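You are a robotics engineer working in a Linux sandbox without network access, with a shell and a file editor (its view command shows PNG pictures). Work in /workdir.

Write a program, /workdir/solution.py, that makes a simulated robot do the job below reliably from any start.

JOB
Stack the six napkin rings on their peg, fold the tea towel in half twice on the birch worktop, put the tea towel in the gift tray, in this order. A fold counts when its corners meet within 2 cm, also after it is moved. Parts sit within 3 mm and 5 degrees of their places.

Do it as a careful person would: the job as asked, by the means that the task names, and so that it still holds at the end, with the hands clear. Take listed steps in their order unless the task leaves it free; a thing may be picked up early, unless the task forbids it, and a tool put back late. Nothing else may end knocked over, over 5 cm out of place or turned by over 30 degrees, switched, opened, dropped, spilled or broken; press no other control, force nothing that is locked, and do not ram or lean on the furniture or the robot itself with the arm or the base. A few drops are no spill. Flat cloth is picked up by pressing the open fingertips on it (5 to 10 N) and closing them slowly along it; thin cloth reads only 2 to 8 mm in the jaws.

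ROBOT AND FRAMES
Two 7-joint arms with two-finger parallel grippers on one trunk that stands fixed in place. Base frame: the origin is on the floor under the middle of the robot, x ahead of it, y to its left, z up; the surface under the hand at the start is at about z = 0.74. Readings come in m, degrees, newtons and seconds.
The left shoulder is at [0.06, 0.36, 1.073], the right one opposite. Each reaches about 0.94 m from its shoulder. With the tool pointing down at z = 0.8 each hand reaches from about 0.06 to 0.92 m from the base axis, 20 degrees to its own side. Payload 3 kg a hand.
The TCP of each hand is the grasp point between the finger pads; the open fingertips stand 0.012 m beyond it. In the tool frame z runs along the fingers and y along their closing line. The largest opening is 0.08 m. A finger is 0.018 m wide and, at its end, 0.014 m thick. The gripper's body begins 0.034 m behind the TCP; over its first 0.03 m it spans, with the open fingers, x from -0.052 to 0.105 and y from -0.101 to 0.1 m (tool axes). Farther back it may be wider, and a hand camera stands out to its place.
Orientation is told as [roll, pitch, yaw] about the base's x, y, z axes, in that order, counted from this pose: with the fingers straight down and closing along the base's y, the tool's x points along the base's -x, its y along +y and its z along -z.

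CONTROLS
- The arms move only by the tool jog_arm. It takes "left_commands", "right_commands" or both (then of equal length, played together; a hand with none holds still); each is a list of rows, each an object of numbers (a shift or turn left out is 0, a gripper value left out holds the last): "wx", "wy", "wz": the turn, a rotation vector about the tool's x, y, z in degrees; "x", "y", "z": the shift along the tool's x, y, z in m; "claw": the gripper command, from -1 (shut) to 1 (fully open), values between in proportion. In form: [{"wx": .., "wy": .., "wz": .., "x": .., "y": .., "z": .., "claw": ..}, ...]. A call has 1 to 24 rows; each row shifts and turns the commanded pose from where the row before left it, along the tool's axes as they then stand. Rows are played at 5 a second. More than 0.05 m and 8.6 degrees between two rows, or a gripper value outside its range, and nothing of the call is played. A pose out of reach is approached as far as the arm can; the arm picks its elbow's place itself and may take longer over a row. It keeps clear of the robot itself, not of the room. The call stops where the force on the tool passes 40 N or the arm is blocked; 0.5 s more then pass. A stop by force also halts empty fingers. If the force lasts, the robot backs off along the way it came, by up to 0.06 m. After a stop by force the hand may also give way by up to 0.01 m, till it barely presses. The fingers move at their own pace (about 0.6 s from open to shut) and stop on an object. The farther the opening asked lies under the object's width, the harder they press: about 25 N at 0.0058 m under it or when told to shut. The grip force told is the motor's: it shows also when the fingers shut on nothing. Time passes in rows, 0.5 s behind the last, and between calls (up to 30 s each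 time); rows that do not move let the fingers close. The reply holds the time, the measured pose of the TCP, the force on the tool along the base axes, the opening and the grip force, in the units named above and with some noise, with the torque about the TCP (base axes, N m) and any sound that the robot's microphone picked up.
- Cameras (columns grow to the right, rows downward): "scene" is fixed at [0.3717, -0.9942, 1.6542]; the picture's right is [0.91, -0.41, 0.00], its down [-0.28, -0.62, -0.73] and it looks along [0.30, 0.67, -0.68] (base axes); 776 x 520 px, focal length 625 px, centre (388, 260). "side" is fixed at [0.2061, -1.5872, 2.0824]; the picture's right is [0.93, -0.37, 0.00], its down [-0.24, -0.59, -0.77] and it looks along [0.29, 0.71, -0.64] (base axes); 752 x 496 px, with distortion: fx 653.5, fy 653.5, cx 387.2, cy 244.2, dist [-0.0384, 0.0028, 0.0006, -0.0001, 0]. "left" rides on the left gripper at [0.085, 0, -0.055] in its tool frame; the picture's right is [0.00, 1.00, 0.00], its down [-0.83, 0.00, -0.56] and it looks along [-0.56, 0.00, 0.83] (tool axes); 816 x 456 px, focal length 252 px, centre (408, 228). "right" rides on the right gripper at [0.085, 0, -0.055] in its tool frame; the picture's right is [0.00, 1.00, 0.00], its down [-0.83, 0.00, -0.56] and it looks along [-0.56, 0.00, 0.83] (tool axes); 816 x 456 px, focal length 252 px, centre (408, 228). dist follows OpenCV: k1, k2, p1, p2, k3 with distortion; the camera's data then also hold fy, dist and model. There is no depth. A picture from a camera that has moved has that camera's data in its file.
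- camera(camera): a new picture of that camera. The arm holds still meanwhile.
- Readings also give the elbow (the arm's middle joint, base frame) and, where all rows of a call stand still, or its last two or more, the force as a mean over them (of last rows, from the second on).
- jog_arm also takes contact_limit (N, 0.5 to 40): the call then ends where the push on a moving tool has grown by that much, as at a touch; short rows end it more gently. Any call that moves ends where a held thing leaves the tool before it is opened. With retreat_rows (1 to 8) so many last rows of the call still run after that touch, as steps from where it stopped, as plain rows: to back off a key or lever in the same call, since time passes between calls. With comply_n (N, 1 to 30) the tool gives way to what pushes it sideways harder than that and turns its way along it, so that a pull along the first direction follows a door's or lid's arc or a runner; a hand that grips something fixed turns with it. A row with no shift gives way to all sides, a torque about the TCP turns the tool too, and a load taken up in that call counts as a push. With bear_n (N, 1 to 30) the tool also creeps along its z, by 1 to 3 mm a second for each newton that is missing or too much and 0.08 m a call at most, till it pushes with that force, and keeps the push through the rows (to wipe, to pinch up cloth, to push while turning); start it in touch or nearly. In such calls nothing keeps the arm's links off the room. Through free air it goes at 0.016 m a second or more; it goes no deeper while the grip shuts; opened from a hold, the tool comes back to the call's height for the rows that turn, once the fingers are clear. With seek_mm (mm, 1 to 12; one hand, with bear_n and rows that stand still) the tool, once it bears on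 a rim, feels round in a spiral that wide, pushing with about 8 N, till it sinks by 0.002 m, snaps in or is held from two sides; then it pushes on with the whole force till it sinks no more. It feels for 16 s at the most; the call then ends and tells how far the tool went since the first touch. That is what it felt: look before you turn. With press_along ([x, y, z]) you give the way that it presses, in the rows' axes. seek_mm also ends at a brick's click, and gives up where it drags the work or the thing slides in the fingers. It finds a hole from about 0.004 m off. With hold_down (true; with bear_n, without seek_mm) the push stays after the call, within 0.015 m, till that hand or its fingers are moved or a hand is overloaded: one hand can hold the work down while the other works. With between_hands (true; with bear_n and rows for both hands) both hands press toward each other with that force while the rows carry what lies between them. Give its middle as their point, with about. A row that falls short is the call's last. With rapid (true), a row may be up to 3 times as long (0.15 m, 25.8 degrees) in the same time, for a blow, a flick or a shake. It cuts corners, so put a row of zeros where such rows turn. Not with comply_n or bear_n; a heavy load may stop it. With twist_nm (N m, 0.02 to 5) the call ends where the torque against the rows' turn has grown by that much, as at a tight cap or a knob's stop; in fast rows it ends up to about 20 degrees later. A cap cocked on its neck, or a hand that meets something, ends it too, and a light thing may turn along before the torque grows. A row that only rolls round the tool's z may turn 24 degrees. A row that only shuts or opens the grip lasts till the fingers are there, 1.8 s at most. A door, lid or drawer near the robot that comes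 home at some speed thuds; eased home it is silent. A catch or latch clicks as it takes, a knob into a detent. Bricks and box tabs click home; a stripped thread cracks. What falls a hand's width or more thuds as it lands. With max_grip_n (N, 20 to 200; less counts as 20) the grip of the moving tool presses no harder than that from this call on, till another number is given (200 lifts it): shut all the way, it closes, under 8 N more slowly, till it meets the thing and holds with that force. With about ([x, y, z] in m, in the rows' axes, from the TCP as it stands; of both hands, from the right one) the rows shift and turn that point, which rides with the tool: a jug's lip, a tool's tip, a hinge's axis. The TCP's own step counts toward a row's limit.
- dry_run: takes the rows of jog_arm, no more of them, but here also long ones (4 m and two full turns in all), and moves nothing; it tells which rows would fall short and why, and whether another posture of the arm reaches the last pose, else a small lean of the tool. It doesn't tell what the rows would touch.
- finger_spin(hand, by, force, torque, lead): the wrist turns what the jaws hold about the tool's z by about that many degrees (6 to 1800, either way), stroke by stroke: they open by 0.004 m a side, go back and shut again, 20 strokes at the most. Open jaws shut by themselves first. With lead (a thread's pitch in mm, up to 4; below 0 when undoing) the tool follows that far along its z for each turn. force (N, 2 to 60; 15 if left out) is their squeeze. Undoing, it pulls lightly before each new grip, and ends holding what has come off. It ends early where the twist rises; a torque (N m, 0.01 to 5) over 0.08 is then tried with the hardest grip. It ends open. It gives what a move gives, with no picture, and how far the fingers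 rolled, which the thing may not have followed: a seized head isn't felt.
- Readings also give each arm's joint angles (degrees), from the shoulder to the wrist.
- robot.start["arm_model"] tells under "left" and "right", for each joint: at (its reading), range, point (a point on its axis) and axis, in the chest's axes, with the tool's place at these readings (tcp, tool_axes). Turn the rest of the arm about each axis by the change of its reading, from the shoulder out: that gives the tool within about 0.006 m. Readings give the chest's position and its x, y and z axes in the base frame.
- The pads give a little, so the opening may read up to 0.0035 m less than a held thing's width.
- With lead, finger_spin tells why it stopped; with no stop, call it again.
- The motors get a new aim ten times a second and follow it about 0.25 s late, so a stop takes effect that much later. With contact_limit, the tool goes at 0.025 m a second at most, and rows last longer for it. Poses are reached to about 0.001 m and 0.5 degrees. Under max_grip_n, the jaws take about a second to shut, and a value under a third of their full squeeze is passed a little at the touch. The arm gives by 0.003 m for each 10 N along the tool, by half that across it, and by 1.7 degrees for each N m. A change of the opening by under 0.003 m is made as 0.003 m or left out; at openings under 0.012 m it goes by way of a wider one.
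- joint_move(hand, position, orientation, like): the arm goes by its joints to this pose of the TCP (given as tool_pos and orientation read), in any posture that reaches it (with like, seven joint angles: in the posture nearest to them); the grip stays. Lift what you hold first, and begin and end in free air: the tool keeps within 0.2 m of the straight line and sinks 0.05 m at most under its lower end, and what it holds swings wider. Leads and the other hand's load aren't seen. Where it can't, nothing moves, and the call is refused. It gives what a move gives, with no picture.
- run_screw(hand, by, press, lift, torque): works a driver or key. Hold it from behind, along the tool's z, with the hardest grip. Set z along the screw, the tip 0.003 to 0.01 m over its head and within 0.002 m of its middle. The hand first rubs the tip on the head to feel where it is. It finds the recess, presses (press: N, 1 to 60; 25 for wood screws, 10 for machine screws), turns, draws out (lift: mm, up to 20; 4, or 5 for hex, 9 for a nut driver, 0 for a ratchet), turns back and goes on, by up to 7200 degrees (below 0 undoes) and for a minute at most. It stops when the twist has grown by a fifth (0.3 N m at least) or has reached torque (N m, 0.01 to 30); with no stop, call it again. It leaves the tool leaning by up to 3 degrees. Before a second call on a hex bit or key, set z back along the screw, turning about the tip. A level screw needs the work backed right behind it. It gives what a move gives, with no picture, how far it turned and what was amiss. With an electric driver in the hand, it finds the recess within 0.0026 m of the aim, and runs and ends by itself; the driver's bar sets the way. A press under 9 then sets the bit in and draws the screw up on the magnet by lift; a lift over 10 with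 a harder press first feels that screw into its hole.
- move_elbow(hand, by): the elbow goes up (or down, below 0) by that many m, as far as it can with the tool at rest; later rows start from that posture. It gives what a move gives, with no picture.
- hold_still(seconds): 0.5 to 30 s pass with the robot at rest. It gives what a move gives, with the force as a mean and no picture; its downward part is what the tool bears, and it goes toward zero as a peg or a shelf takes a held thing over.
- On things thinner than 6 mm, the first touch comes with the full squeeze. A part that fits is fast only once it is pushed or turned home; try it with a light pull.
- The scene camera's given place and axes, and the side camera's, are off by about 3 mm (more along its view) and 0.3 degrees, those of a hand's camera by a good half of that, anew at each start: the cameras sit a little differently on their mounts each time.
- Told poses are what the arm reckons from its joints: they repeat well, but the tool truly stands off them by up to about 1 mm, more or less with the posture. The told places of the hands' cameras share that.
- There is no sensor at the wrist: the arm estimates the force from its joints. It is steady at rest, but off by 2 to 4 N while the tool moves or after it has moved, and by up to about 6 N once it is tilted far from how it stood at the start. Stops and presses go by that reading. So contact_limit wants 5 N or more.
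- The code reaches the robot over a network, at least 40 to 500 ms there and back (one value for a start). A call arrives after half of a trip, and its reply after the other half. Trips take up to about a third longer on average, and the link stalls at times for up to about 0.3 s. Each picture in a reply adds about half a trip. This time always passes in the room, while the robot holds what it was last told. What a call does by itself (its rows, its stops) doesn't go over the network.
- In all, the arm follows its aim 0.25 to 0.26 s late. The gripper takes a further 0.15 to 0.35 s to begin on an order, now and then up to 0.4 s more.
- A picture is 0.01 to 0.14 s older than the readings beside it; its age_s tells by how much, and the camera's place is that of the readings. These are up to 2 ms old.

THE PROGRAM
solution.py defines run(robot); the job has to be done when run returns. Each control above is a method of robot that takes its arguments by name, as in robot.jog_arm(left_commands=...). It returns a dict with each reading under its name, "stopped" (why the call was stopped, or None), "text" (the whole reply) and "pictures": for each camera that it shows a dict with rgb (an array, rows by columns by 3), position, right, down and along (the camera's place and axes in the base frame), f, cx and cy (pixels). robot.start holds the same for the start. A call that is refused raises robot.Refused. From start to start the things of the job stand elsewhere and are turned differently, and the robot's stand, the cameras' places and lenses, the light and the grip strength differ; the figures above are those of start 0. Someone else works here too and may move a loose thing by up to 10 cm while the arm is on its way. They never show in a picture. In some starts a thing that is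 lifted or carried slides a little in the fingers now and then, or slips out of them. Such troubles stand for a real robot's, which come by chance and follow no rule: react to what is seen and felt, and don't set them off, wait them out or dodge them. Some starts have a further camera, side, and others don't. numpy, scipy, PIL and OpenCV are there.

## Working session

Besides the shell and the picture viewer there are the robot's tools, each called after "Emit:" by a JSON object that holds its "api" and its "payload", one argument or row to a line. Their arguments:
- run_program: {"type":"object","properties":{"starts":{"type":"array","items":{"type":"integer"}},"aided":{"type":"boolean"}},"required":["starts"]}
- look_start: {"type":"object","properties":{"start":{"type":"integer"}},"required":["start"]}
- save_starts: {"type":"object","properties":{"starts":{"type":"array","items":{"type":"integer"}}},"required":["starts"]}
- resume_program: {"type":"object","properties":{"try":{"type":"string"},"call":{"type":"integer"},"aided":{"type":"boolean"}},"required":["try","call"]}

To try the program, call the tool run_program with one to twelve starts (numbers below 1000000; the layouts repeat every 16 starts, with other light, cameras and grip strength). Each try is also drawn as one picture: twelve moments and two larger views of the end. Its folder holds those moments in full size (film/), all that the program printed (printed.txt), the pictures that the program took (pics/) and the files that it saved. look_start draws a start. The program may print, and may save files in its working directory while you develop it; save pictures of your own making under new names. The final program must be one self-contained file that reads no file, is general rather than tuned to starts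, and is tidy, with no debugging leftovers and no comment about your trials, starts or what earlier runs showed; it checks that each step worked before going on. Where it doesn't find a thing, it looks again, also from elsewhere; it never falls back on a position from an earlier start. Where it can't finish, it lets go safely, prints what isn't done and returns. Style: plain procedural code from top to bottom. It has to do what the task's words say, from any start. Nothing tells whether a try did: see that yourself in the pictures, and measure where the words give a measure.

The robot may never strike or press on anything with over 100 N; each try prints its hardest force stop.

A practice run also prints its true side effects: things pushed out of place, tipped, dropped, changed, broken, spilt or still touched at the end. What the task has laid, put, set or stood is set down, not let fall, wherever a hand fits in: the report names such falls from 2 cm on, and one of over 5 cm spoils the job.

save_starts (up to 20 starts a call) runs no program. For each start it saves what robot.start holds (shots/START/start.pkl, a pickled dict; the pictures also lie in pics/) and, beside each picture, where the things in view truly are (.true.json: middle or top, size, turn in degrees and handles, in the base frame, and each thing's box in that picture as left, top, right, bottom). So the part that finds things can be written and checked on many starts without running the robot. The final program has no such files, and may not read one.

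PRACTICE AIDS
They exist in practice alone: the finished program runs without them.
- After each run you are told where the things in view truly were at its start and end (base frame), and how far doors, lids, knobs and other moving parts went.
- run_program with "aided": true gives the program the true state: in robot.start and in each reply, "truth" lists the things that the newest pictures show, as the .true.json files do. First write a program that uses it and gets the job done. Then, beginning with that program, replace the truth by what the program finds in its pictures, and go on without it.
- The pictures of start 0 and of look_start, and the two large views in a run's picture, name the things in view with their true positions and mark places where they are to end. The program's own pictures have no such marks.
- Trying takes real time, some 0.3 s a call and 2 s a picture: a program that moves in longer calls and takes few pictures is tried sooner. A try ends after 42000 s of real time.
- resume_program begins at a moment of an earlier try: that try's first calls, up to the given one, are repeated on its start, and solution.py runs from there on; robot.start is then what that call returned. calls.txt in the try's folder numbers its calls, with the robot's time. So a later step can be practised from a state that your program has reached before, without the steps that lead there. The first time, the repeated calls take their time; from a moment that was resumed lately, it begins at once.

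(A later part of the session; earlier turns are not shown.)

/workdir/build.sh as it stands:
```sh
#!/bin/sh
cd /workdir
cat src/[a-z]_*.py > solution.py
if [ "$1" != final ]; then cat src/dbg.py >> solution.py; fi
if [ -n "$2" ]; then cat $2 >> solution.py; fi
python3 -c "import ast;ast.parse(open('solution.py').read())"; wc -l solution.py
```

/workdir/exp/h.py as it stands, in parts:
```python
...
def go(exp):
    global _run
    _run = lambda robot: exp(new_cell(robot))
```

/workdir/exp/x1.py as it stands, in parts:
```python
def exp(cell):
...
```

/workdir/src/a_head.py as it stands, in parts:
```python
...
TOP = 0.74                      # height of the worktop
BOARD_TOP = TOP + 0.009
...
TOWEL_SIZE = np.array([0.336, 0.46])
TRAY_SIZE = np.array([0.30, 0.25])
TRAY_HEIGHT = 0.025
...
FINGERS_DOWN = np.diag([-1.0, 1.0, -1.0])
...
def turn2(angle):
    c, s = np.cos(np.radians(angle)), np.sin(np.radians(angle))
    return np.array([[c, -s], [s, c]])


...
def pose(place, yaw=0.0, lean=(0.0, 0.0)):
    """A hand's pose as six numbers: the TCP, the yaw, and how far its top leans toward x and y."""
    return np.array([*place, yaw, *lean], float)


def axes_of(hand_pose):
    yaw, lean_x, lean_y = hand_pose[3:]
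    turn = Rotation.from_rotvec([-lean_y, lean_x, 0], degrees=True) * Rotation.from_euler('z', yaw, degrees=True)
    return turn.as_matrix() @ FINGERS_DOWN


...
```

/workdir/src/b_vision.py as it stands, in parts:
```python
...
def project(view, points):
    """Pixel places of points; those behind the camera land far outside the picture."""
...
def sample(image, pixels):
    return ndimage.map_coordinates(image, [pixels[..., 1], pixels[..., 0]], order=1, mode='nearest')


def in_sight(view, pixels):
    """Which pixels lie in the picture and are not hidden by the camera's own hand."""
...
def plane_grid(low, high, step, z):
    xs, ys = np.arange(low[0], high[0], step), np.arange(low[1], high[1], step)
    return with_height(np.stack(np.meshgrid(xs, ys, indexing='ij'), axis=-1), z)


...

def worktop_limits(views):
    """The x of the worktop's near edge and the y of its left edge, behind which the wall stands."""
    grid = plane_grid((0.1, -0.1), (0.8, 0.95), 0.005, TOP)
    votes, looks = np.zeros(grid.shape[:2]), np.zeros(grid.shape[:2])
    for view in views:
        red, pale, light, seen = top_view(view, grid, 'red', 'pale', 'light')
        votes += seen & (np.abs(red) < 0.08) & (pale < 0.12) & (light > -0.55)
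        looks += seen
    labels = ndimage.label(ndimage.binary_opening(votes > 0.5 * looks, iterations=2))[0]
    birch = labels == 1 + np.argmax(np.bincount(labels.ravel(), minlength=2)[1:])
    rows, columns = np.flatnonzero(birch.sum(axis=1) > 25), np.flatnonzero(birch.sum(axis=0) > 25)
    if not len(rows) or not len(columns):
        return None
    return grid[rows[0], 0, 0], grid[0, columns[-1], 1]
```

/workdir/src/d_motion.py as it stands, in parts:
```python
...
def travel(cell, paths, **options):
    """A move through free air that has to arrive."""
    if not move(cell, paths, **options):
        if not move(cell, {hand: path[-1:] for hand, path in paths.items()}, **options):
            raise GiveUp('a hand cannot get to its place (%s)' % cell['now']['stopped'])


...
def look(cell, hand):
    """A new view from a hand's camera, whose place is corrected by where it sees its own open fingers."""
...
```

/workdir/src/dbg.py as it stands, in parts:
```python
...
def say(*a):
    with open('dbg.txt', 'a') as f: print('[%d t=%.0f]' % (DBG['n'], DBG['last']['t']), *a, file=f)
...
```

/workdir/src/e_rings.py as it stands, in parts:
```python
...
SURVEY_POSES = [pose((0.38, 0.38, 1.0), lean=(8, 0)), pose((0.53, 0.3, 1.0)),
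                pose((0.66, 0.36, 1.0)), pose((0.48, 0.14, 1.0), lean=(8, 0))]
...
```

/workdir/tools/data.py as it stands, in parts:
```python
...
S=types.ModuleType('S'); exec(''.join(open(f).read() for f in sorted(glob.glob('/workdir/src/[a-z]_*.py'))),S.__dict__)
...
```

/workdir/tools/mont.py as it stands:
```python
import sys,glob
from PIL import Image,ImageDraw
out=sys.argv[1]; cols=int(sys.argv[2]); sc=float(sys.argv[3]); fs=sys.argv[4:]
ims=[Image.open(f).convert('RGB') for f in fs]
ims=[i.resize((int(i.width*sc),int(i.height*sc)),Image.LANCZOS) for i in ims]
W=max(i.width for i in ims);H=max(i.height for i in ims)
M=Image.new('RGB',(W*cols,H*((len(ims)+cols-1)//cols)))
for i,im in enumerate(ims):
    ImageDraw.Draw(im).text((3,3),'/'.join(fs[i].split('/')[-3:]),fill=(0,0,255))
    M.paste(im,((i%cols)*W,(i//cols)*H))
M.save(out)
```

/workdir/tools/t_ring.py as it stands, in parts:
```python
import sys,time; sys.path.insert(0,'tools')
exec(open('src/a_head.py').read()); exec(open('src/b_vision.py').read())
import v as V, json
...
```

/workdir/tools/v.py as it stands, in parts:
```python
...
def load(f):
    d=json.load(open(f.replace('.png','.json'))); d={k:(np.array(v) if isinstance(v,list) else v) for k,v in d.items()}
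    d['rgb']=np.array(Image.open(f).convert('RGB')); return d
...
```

View /workdir/view/a.png

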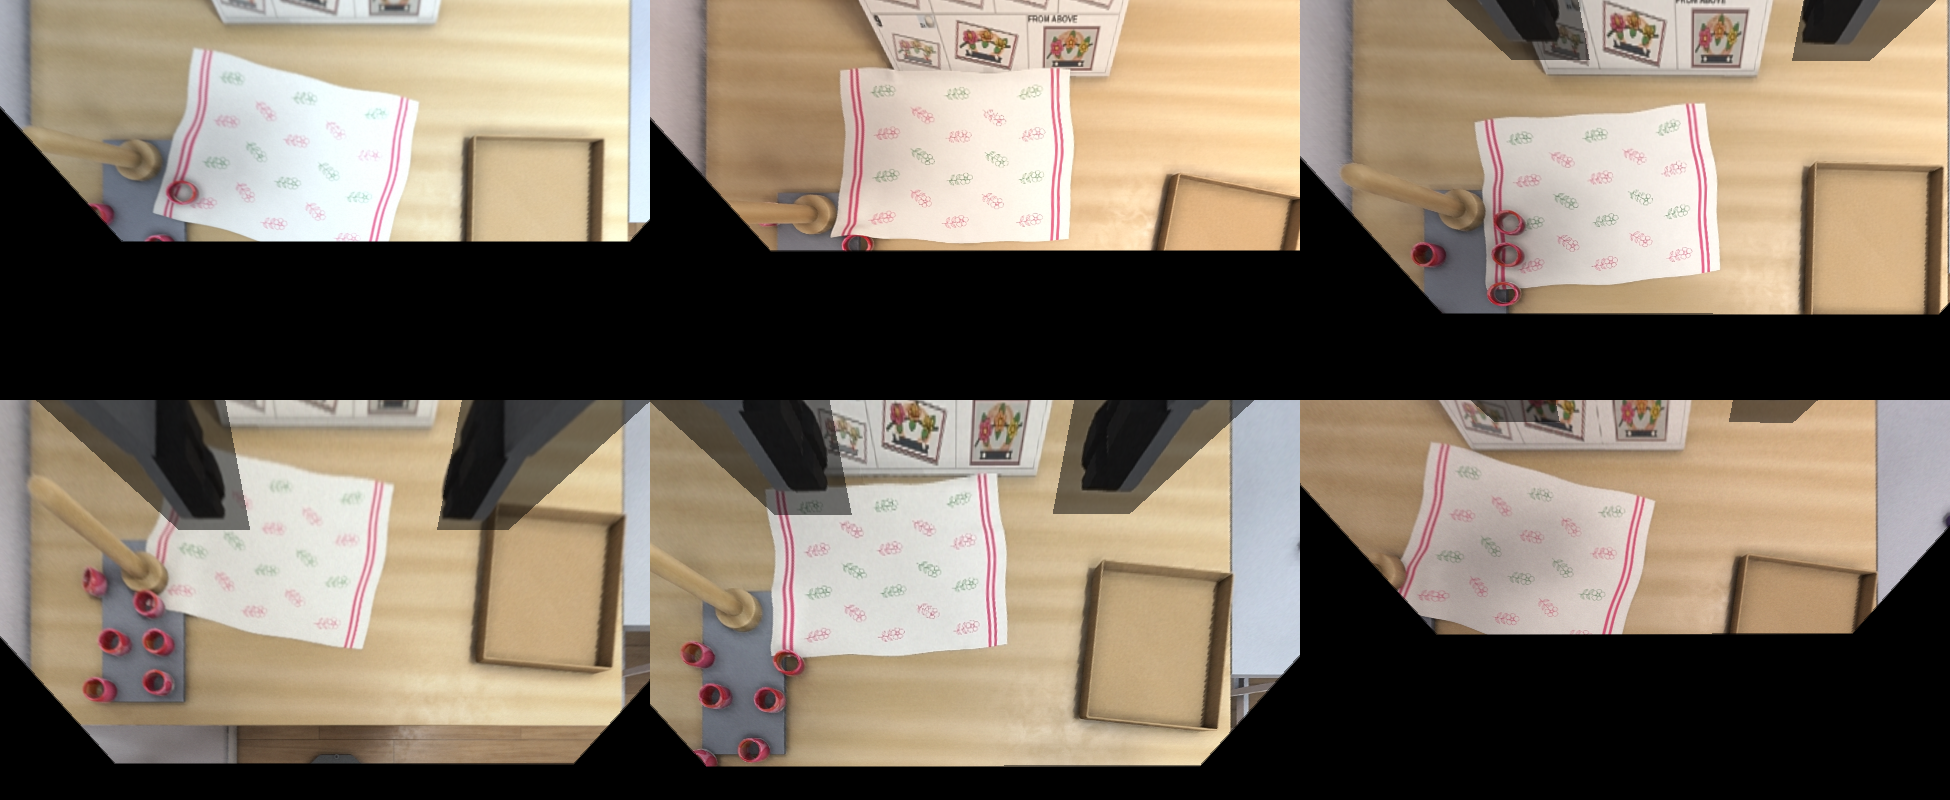

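```bash
cd /workdir && python3 tools/mont.py view/a.png 2 1 runs/009_start10/pics/021_right.png runs/009_start10/pics/052_left.png runs/009_start10/pics/053_right.png runs/012_start10/pics/079_left.png runs/012_start10/pics/080_right.png runs/013_start10/pics/109_right.png; cat runs/012_start10/solution.py | tail -22;  cat runs/012_start10/printed.txt | cut -c1-250 | tail -12
```

```text
    both(robot,[dict(claw=cl(w))])
    l[2]=r[2]=0.758
    go2(robot,l,ori(0,0,a+yl),r,ori(0,0,a+yr)); show('pre','left'); show('pre','right')
    both(robot,[{}]*6,bear_n=f)
    both(robot,[dict(claw=float(cl(c))) for c in np.arange(w-0.006,0.011,-0.006)]+[dict(claw=-1),{}],bear_n=f); show('p','left'); show('p','right')
def run(robot):
    note(robot.start)
    C=tw(robot,'s'); c=C.mean(0)
    m=np.array([c[0],c[1]-0.113]); half=0.09; a=0
    pinch2(robot,m,half,a,-90,90,w=0.08); tw(robot,'pinched')
    x,y=m
    A=-60; d=rz(A)@[1,0]; e=np.array([0.56,-0.06])
    def at(s,z): return (*(e-s*d),z,A)
    carry(robot,[(x,y,0.754,a),(x,y,0.92,a)],half,-90,90,step=0.015); tw(robot,'hang')
    carry(robot,[(x,y,0.92,a),at(0.21,0.92)],half,-90,90,step=0.012); tw(robot,'hang'); show('l','left');show('l','right')
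    carry(robot,[at(0.21,0.92),at(0.17,0.885),at(0,0.772)],half,-90,90); show('l','left');show('l','right')
    tw(robot,'laid'); snap(robot,'left'); snap(robot,'right')
    both(robot,[dict(claw=cl(0.03)),{}])
    carry(robot,[at(0,0.772),at(-0.04,0.772),at(-0.04,0.9)],half,-90,90,step=0.015)
    C=tw(robot,'released')
    go(robot,'left',[0.55,0.25,0.95],ori(0,0,-90)); go(robot,'right',[0.6,-0.04,0.92],ori(0,0,0))
    tw(robot,'r'); snap(robot,'left'); snap(robot,'right')
p 95.9 [0.5429, 0.0947, 0.7548] [-0.1, -0.2, -90.0] F [0.1, -1.0, 6.7] w 0.0062 32.8 None
p 95.9 [0.5437, -0.085, 0.7542] [-0.3, 0.0, 89.9] F [0.8, -0.6, 8.4] w 0.0035 33.5 None
TOWEL pinched [[0.676, 0.122, 0.743], [0.413, 0.121, 0.741], [0.409, 0.113, 0.741], [0.678, 0.111, 0.741]] top 0.772 open 0.41 d [263, 269, 11, 9, 267, 265] {}
TOWEL hang [[0.546, 0.117, 0.766], [0.531, 0.124, 0.776], [0.532, 0.114, 0.765], [0.538, 0.105, 0.76]] top 0.933 open 0.06 d [19, 12, 16, 15, 14, 26] {}
TOWEL hang [[0.555, 0.175, 0.772], [0.551, 0.192, 0.781], [0.547, 0.185, 0.769], [0.541, 0.176, 0.764]] top 0.937 open 0.06 d [20, 12, 16, 14, 13, 25] {}
l 104.6 [0.5324, 0.1667, 0.9205] [0.1, 0.3, -149.8] F [-0.2, -0.4, -1.0] w 0.0038 33.1 None
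l 104.6 [0.3779, 0.0771, 0.9203] [0.4, 0.0, 30.0] F [2.9, 1.0, -0.7] w 0.0035 33.1 None
l 110.3 [0.6357, -0.0146, 0.7714] [-0.1, -0.1, -150.1] F [-1.3, -0.4, 0.6] w 0.0038 32.9 None
l 110.3 [0.4809, -0.1042, 0.773] [-0.1, 0.1, 30.1] F [1.7, 0.8, -0.1] w 0.0035 32.8 None
TOWEL laid [[0.595, 0.098, 0.741], [0.601, 0.109, 0.743], [0.589, 0.11, 0.742], [0.579, 0.104, 0.741]] top 0.79 open 0.23 d [13, 12, 17, 12, 13, 23] {}
TOWEL released [[0.595, 0.099, 0.741], [0.602, 0.111, 0.742], [0.589, 0.111, 0.742], [0.578, 0.105, 0.741]] top 0.761 open 0.28 d [14, 13, 18, 13, 13, 25] {}
TOWEL r [[0.595, 0.099, 0.741], [0.602, 0.111, 0.742], [0.589, 0.111, 0.742], [0.578, 0.105, 0.741]] top 0.761 open 0.28 d [14, 13, 18, 13, 13, 25] {}
```

View /workdir/view/a.png

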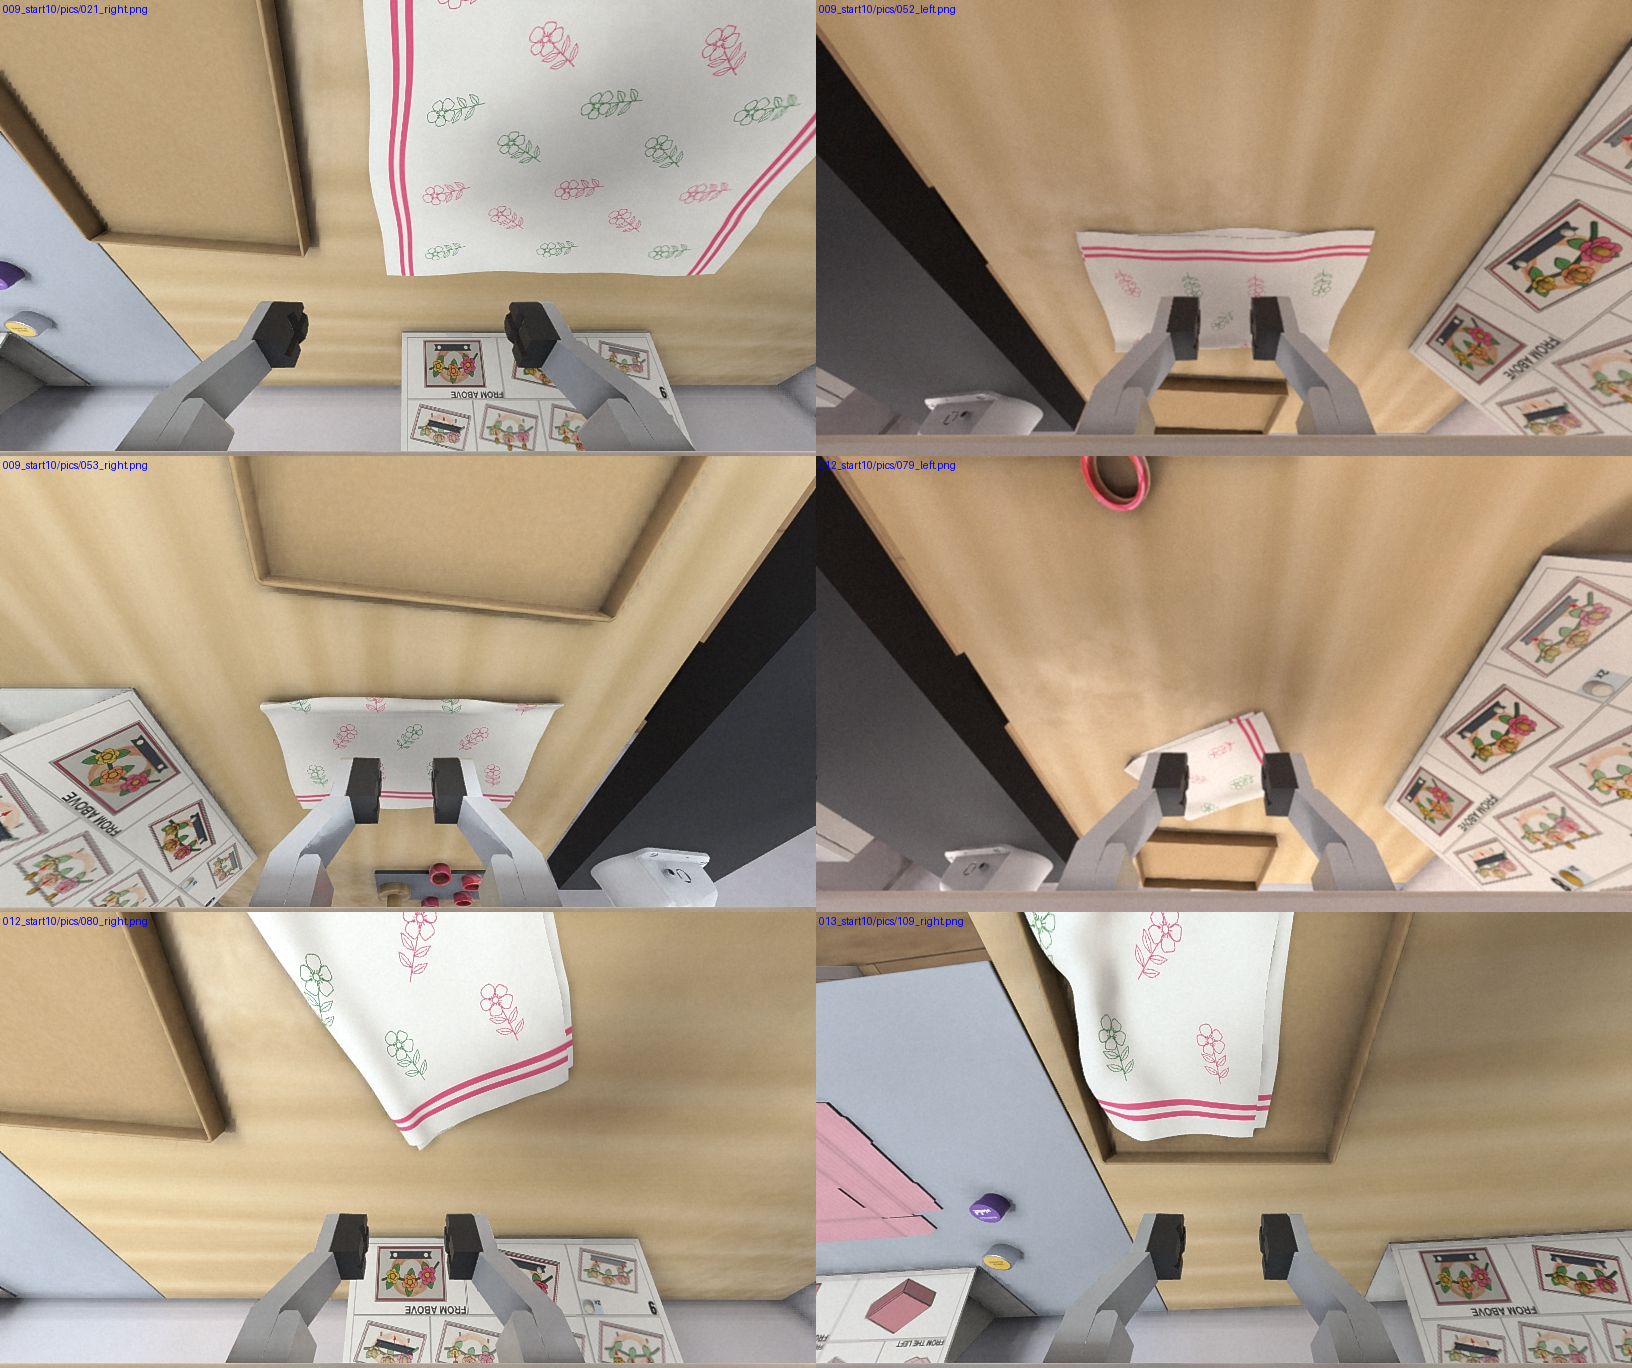

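```bash
cd /workdir && python3 - <<'E'
s=open('src/b_vision.py').read()
i=s.index('def worktop_limits'); open('src/b_vision.py','w').write(s[:i])
E
cat > src/c_flat.py <<'E'
# ---------------------------------------------------------------- finding the flat things

WORK_AREA = (0.2, -0.75), (1.0, 0.75)
CORNER_SIGNS = np.array([[-1, -1], [1, -1], [1, 1], [-1, 1]])       # near right, then anticlockwise


def birch_map(view):
    return (np.abs(view['red']) < 0.08) & (view['pale'] < 0.13) & (view['light'] > -0.4)


def board_map(view):
    return (view['pale'] > 0.18) & (view['light'] < -0.22) & (view['red'] < 0.15)


def cloth_map(view):
    """One for the white cloth and its stripes, falling to zero for the worktop and the board."""
    white = np.minimum(view['pale'] / 0.28, (view['light'] + 0.45) / 0.4)
    return np.clip(np.maximum(white, view['red'] / 0.35), 0, 1)


def rim_map(view):
    """Where the picture is darker than its surroundings, as at the tray's walls."""
    closed = cv2.morphologyEx(np.minimum(view['light'], 0.1), cv2.MORPH_CLOSE, np.ones((41, 41), np.uint8))
    return np.clip((closed - view['light']) / 0.35, 0, 1) * (view['pale'] < 0.15)


def from_above(views, grid, make_map, unseen):
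    """A map at the places of a grid: its mean over the views that see the place."""
    total, count = np.zeros(grid.shape[:2]), np.zeros(grid.shape[:2])
    for view in views:
        pixels = project(view, grid)
        seen = in_sight(view, pixels)
        total += sample(make_map(view).astype(np.float32), pixels) * seen
        count += seen
    return np.where(count > 0, total / np.maximum(count, 1), unseen).astype(np.float32)


def worktop_limits(views):
    """The x of the worktop's near edge and the y of its left edge, behind which the wall stands."""
    grid = plane_grid((0.1, 0.0), (0.8, 0.95), 0.005, TOP)
    birch = from_above(views, grid, birch_map, np.nan)
    known, birch = ~np.isnan(birch), np.nan_to_num(birch)
    limits = []
    for axis, inward in ((0, 1), (1, -1)):
        rise = (np.roll(birch, -2 * inward, axis) - np.roll(birch, 2 * inward, axis))
        rise *= np.roll(known, -2, axis) & np.roll(known, 2, axis)
        profile = ndimage.uniform_filter1d(rise.sum(axis=1 - axis), 4)[4:-4]
        strong = np.flatnonzero((profile == ndimage.maximum_filter1d(profile, 9)) & (profile > 0.6 * profile.max()))
        if profile.max() < 15:
            return None
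        limits.append(grid[0, 0, axis] + 0.005 * (4 + strong[::inward][0]))
    return limits


def match_rectangle(values, grid, size, yaws, bands, allowed=True):
    """Centre, yaw and score of the rectangle that fits a map best.

    Each band (inner margin, outer margin, weight) adds the map's mean between two outlines.
    """
    step = grid[1, 0, 0] - grid[0, 0, 0]
    half = int((np.hypot(*size) / 2 + 0.05) / step)
    offsets = np.moveaxis(np.mgrid[-half:half + 1, -half:half + 1], 0, -1) * step
    best = None, None, -np.inf
    for yaw in yaws:
        outside = (np.abs(offsets @ turn2(yaw)) - np.asarray(size) / 2).max(axis=-1)
        masks = [np.clip(0.5 + np.minimum(outside - inner, outer - outside) / step, 0, 1) for inner, outer, _ in bands]
        kernel = sum(band[2] * mask / mask.sum() for band, mask in zip(bands, masks))
        score = np.where(allowed, cv2.filter2D(values, -1, kernel, borderType=cv2.BORDER_CONSTANT), -np.inf)
        if score.max() > best[2]:
            best = grid[np.unravel_index(score.argmax(), score.shape)][:2], float(yaw), float(score.max())
    return best


def rectangle_corners(centre, yaw, size):
    return centre + CORNER_SIGNS * size / 2 @ turn2(yaw).T


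def find_board(views):
    """The corners of the ring board, or None."""
    grid = plane_grid(*WORK_AREA, 0.005, BOARD_TOP)
    values = from_above(views, grid, board_map, 0.0) - from_above(views, grid, birch_map, 0.0)
    centre, yaw, score = match_rectangle(values, grid, BOARD_SIZE, range(-90, 90, 5), [(-1, 0, 0.5), (0, 0.03, -0.5)])
    return rectangle_corners(centre, yaw, BOARD_SIZE) if score > 0.45 else None


def find_tray(views):
    """Centre of the tray and the yaw of its long side, or None."""
    grid = plane_grid(*WORK_AREA, 0.004, TOP + TRAY_HEIGHT / 2)
    bands = [(-0.01, 0.006, 1.0), (-0.05, -0.02, -1.0)]
    centre, yaw, score = match_rectangle(from_above(views, grid, rim_map, 0.0), grid, TRAY_SIZE, range(-90, 90, 2), bands)
    return (centre, yaw) if score > 0.25 else None


def find_towel(views, size, yaws):
    """Centre, yaw and score of the place where a cloth of that size lies."""
    grid = plane_grid(*WORK_AREA, 0.005, TOP + 0.002)
    values = 2 * from_above(views, grid, cloth_map, 0.5) - 1
    return match_rectangle(values, grid, size, yaws, [(-1, 0, 0.5), (0, 0.03, -0.5)], allowed=grid[..., 0] < 0.84)


def cloth_outline(views, centre, yaw, size):
    """The outline of the cloth that lies about a rectangle, as points on the worktop."""
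    reach = np.hypot(*size) / 2 + 0.05
    grid = plane_grid(centre - reach, centre + reach, 0.001, TOP + 0.002)
    near = (np.abs((grid[..., :2] - centre) @ turn2(yaw)) < np.asarray(size) / 2 + 0.04).all(axis=-1)
    cloth = from_above(views, grid, cloth_map, 0.0)
    mask = ndimage.binary_fill_holes((cloth > 0.55) & near).astype(np.uint8)
    contours = cv2.findContours(cv2.morphologyEx(mask, cv2.MORPH_OPEN, np.ones((3, 3), np.uint8)),
                                cv2.RETR_EXTERNAL, cv2.CHAIN_APPROX_NONE)[0]
    if not contours:
        return None
    columns, rows = max(contours, key=cv2.contourArea)[:, 0].T
    return grid[rows, columns, :2]


def outline_corners(points, yaw):
    """The four points of an outline that stand out farthest along the diagonals."""
    along = points @ turn2(yaw) @ CORNER_SIGNS.T
    weights = np.exp((along - along.max(axis=0)) / 0.0007)
    return weights.T @ points / weights.sum(axis=0)[:, None] + 0.001 * CORNER_SIGNS @ turn2(yaw).T


E
sed -i 's/^TRAY_SIZE = /BOARD_SIZE = np.array([0.32, 0.16])\nTRAY_SIZE = /' src/a_head.py
cat > tools/t_flat.py <<'E'
from data import *
import time
for s in range(32):
    W=[];th={}
    for h in ('left','right'):
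        p=V.load(f'shots/{s}/pics/000_{h}.png')
        class R:
            def camera(self,camera): return {'pictures':{camera:p}}
        W.append(S.look({'robot':R(),'now':{h+'_width':.08},'mount':{h:[]}},h))
    for f in glob.glob(f'shots/{s}/pics/000_*.true.json'):
        for t in json.load(open(f))['things']: th[t['name']]=t
    t0=time.time(); wt=th['birch worktop']['top']; L=S.worktop_limits(W); B=S.find_board(W); T=S.find_tray(W)
    c,yaw,q=S.find_towel(W,S.TOWEL_SIZE,range(-90,90,3)); P=S.cloth_outline(W,c,yaw,S.TOWEL_SIZE); C=S.outline_corners(P,yaw)
    TC=np.array(th['tea towel']['corners'])[:,:2]; e=[np.round(1000*(k-TC[np.argmin(np.linalg.norm(TC-k,axis=1))])).astype(int).tolist() for k in C]
    mm=lambda v:np.round(1000*np.asarray(v)).astype(int).tolist()
    print(s,'lim',None if L is None else mm(np.array(L)-[wt[0]-.39,wt[1]+.59]),'board',None if B is None else mm(B.mean(0)-th['ring board']['centre'][:2]) if 'ring board' in th else '?',
      'tray',None if T is None else (mm(T[0]-th['gift tray']['top'][:2]),T[1]-th['gift tray']['yaw']-90),'towel',mm(c-TC.mean(0)),yaw,'q%.2f'%q,e,'%.1fs'%(time.time()-t0))
E
python3 tools/t_flat.py
```

```text
0 lim [-8, 10] board [-8, 10] tray ([0, 3], 1.0) towel [-1, -3] -15.0 q0.73 [[0, 2], [2, -1], [4, 0], [4, 7]] 0.9s
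1 lim [367, 10] board None tray ([-8, 4], 1.0) towel [-4, -2] -3.0 q0.59 [[-1, 0], [28, -55], [0, 0], [-34, 55]] 0.9s
2 lim [512, 10] board None tray ([-4, 8], -1.0) towel [0, -3] 6.0 q0.75 [[0, 0], [-1, 1], [0, 1], [-24, 6]] 0.9s
3 lim [-8, 10] board [-3, 5] tray ([-4, 7], -1.0) towel [-5, -4] -12.0 q0.73 [[1, 1], [-1, 1], [-1, -2], [-7, 9]] 1.3s
4 lim [-8, 10] board [-3, 5] tray ([-5, 5], -1.0) towel [-2, -8] -3.0 q0.74 [[0, -1], [3, 0], [1, -1], [-32, 41]] 0.9s
5 lim [367, 10] board [7, 5] tray ([496, 457], -89.0) towel [0, -3] -3.0 q0.74 [[0, 2], [3, -1], [1, 0], [1, -1]] 0.9sTraceback (most recent call last):
  File "/workdir/tools/t_flat.py", line 17, in <module>
    'tray',None if T is None else (mm(T[0]-th['gift tray']['top'][:2]),T[1]-th['gift tray']['yaw']-90),'towel',mm(c-TC.mean(0)),yaw,'q%.2f'%q,e,'%.1fs'%(time.time()-t0))
                                           ~~~~~~~~~~~~~~~^^^^^^^
KeyError: 'top'
```

```bash
cd /workdir && cat > tools/elb.py <<'E'
import pickle,sys,numpy as np
L=pickle.load(open(f'runs/{sys.argv[1]}/log.pkl','rb')); h=sys.argv[2]; k=int(sys.argv[3])
i=0
for n,name,kw,r in L:
    if h+'_tool_pos' in r:
        i+=1
        if i%k==0 or r['stopped']: print(n,np.round(r[h+'_tool_pos'],2).tolist(),np.round(r[h+'_orientation']).astype(int).tolist(),'E',np.round(r[h+'_elbow'],2).tolist(),np.round(r[h+'_joint angles']).astype(int).tolist(),(r['stopped'] or '')[:30])
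E
python3 tools/elb.py 016_start7 left 2; python3 -c "
import pickle
s=pickle.load(open('shots/0/start.pkl','rb'))
for j in s['arm_model']['left']['joints'] if 'joints' in s['arm_model']['left'] else s['arm_model']['left'].items(): print(j)"
```

```text
2 [0.38, 0.38, 1.0] [0, 8, 0] E [-0.03, 0.36, 1.39] [-1, -31, -2, 159, -2, 60, -2] 
7 [0.58, 0.19, 0.83] [9, -19, 68] E [0.27, 0.29, 1.32] [16, 27, 6, 119, -30, 48, 115] 
10 [0.58, 0.22, 0.76] [3, -19, 79] E [0.27, 0.22, 1.28] [40, 36, -21, 122, -12, 32, 113] 
12 [0.58, 0.15, 0.95] [3, -19, 79] E [0.19, 0.25, 1.35] [55, 18, -30, 117, -11, 57, 112] 
15 [0.62, 0.28, 0.91] [0, 0, 0] E [0.22, 0.31, 1.36] [27, 16, -19, 124, 8, 42, 2] 
18 [0.61, 0.28, 0.86] [0, 1, 0] E [0.24, 0.3, 1.34] [27, 22, -19, 124, 13, 36, -1] 
20 [0.57, 0.28, 0.95] [0, 0, 0] E [0.16, 0.34, 1.38] [30, 4, -22, 133, 2, 43, 7] 
25 [0.6, 0.4, 0.78] [0, -10, -100] E [0.29, 0.35, 1.3] [8, 30, -12, 124, 30, 32, -129] 
27 [0.6, 0.39, 0.76] [0, -10, -100] E [0.3, 0.35, 1.3] [7, 33, -10, 124, 32, 30, -130] 
28 [0.6, 0.42, 0.89] [0, -10, -100] E [0.23, 0.36, 1.35] [10, 17, -18, 125, 22, 43, -124] stopped in row 5 (left hand): 
29 [0.6, 0.42, 0.92] [0, -10, -100] E [0.22, 0.36, 1.36] [10, 14, -18, 124, 19, 46, -122] 
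32 [0.39, 0.38, 1.0] [0, 7, 0] E [-0.02, 0.43, 1.38] [22, -31, -25, 157, -14, 60, 9] stopped in row 6 (left hand): 
33 [0.39, 0.38, 1.0] [0, 8, 0] E [-0.02, 0.43, 1.38] [21, -32, -24, 158, -14, 60, 8] stopped in row 1 (left hand): 
('at', [3.51, -34.53, 2.92, 143.18, 1.75, 71.34, 5.39])
('range', [[-164.0, 164.0], [-99.0, 99.0], [-164.0, 164.0], [6.0, 174.0], [-164.0, 164.0], [-33.0, 179.0], [-209.0, 119.0]])
('point', [[0.06, 0.36, 0.0], [0.06, 0.36, 0.0], [-0.1188, 0.371, 0.2603], [-0.0513, 0.3626, 0.307], [0.3369, 0.3237, 0.2622], [0.3369, 0.3237, 0.2622], [0.4245, 0.3154, 0.1552]])
('axis', [[0.0, 0.0, -1.0], [0.0613, 0.9981, 0.0], [0.5658, -0.0347, -0.8238], [0.1031, 0.9943, 0.0289], [-0.9432, 0.0885, 0.3202], [0.0934, 0.9956, -0.0001], [0.0003, 0.0001, 1.0]])
('slides', [False, False, False, False, False, False, False])
('tcp', [0.4245, 0.3154, 0.0552])
('tool_axes', [[-1.0, -0.0005, 0.0003], [-0.0005, 1.0, -0.0001], [-0.0003, -0.0001, -1.0]])
```

```bash
cd /workdir && cat > exp/x2.py <<'E'
def jm(cell, hand, p, like):
    o = Rotation.from_matrix(axes_of(p) @ FINGERS_DOWN).as_euler('xyz', degrees=True)
    cell['now'] = cell['robot'].joint_move(hand=hand, position=list(map(float, p[:3])), orientation=list(map(float, o)), like=like)
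    r = cell['now']; say('jm', r[hand+'_tool_pos'], r[hand+'_orientation'], r[hand+'_elbow'], r[hand+'_joint angles'], r['stopped'])
def exp(cell):
    travel(cell, {'right': [pose((0.45, -0.36, 1.08))], 'left': [pose((0.53, 0.3, 1.0))]})
    look(cell, 'left'); look(cell, 'right')
    jm(cell, 'left', pose((0.53, 0.3, 1.0)), [75, 25, -65, 130, 20, 50, 0])
    travel(cell, {'right': [pose((0.55, -0.06, 1.08))], 'left': [SURVEY_POSES[0]]})
    r = cell['now']; say(r['left_elbow'], r['left_joint angles'])
    look(cell, 'left'); look(cell, 'right')
    travel(cell, {'left': [pose((0.66, 0.36, 1.0))]})
    r = cell['now']; say(r['left_elbow'], r['left_joint angles'])
    look(cell, 'left')
    travel(cell, {'left': [pose((0.55, 0.22, 1.08))]})
    r = cell['now']; say(r['left_elbow'], r['left_joint angles'])
    look(cell, 'left')
go(exp)
E
cat exp/h.py exp/x2.py > /tmp/x.py; ./build.sh dbg /tmp/x.py
```

```text
889 solution.py
```

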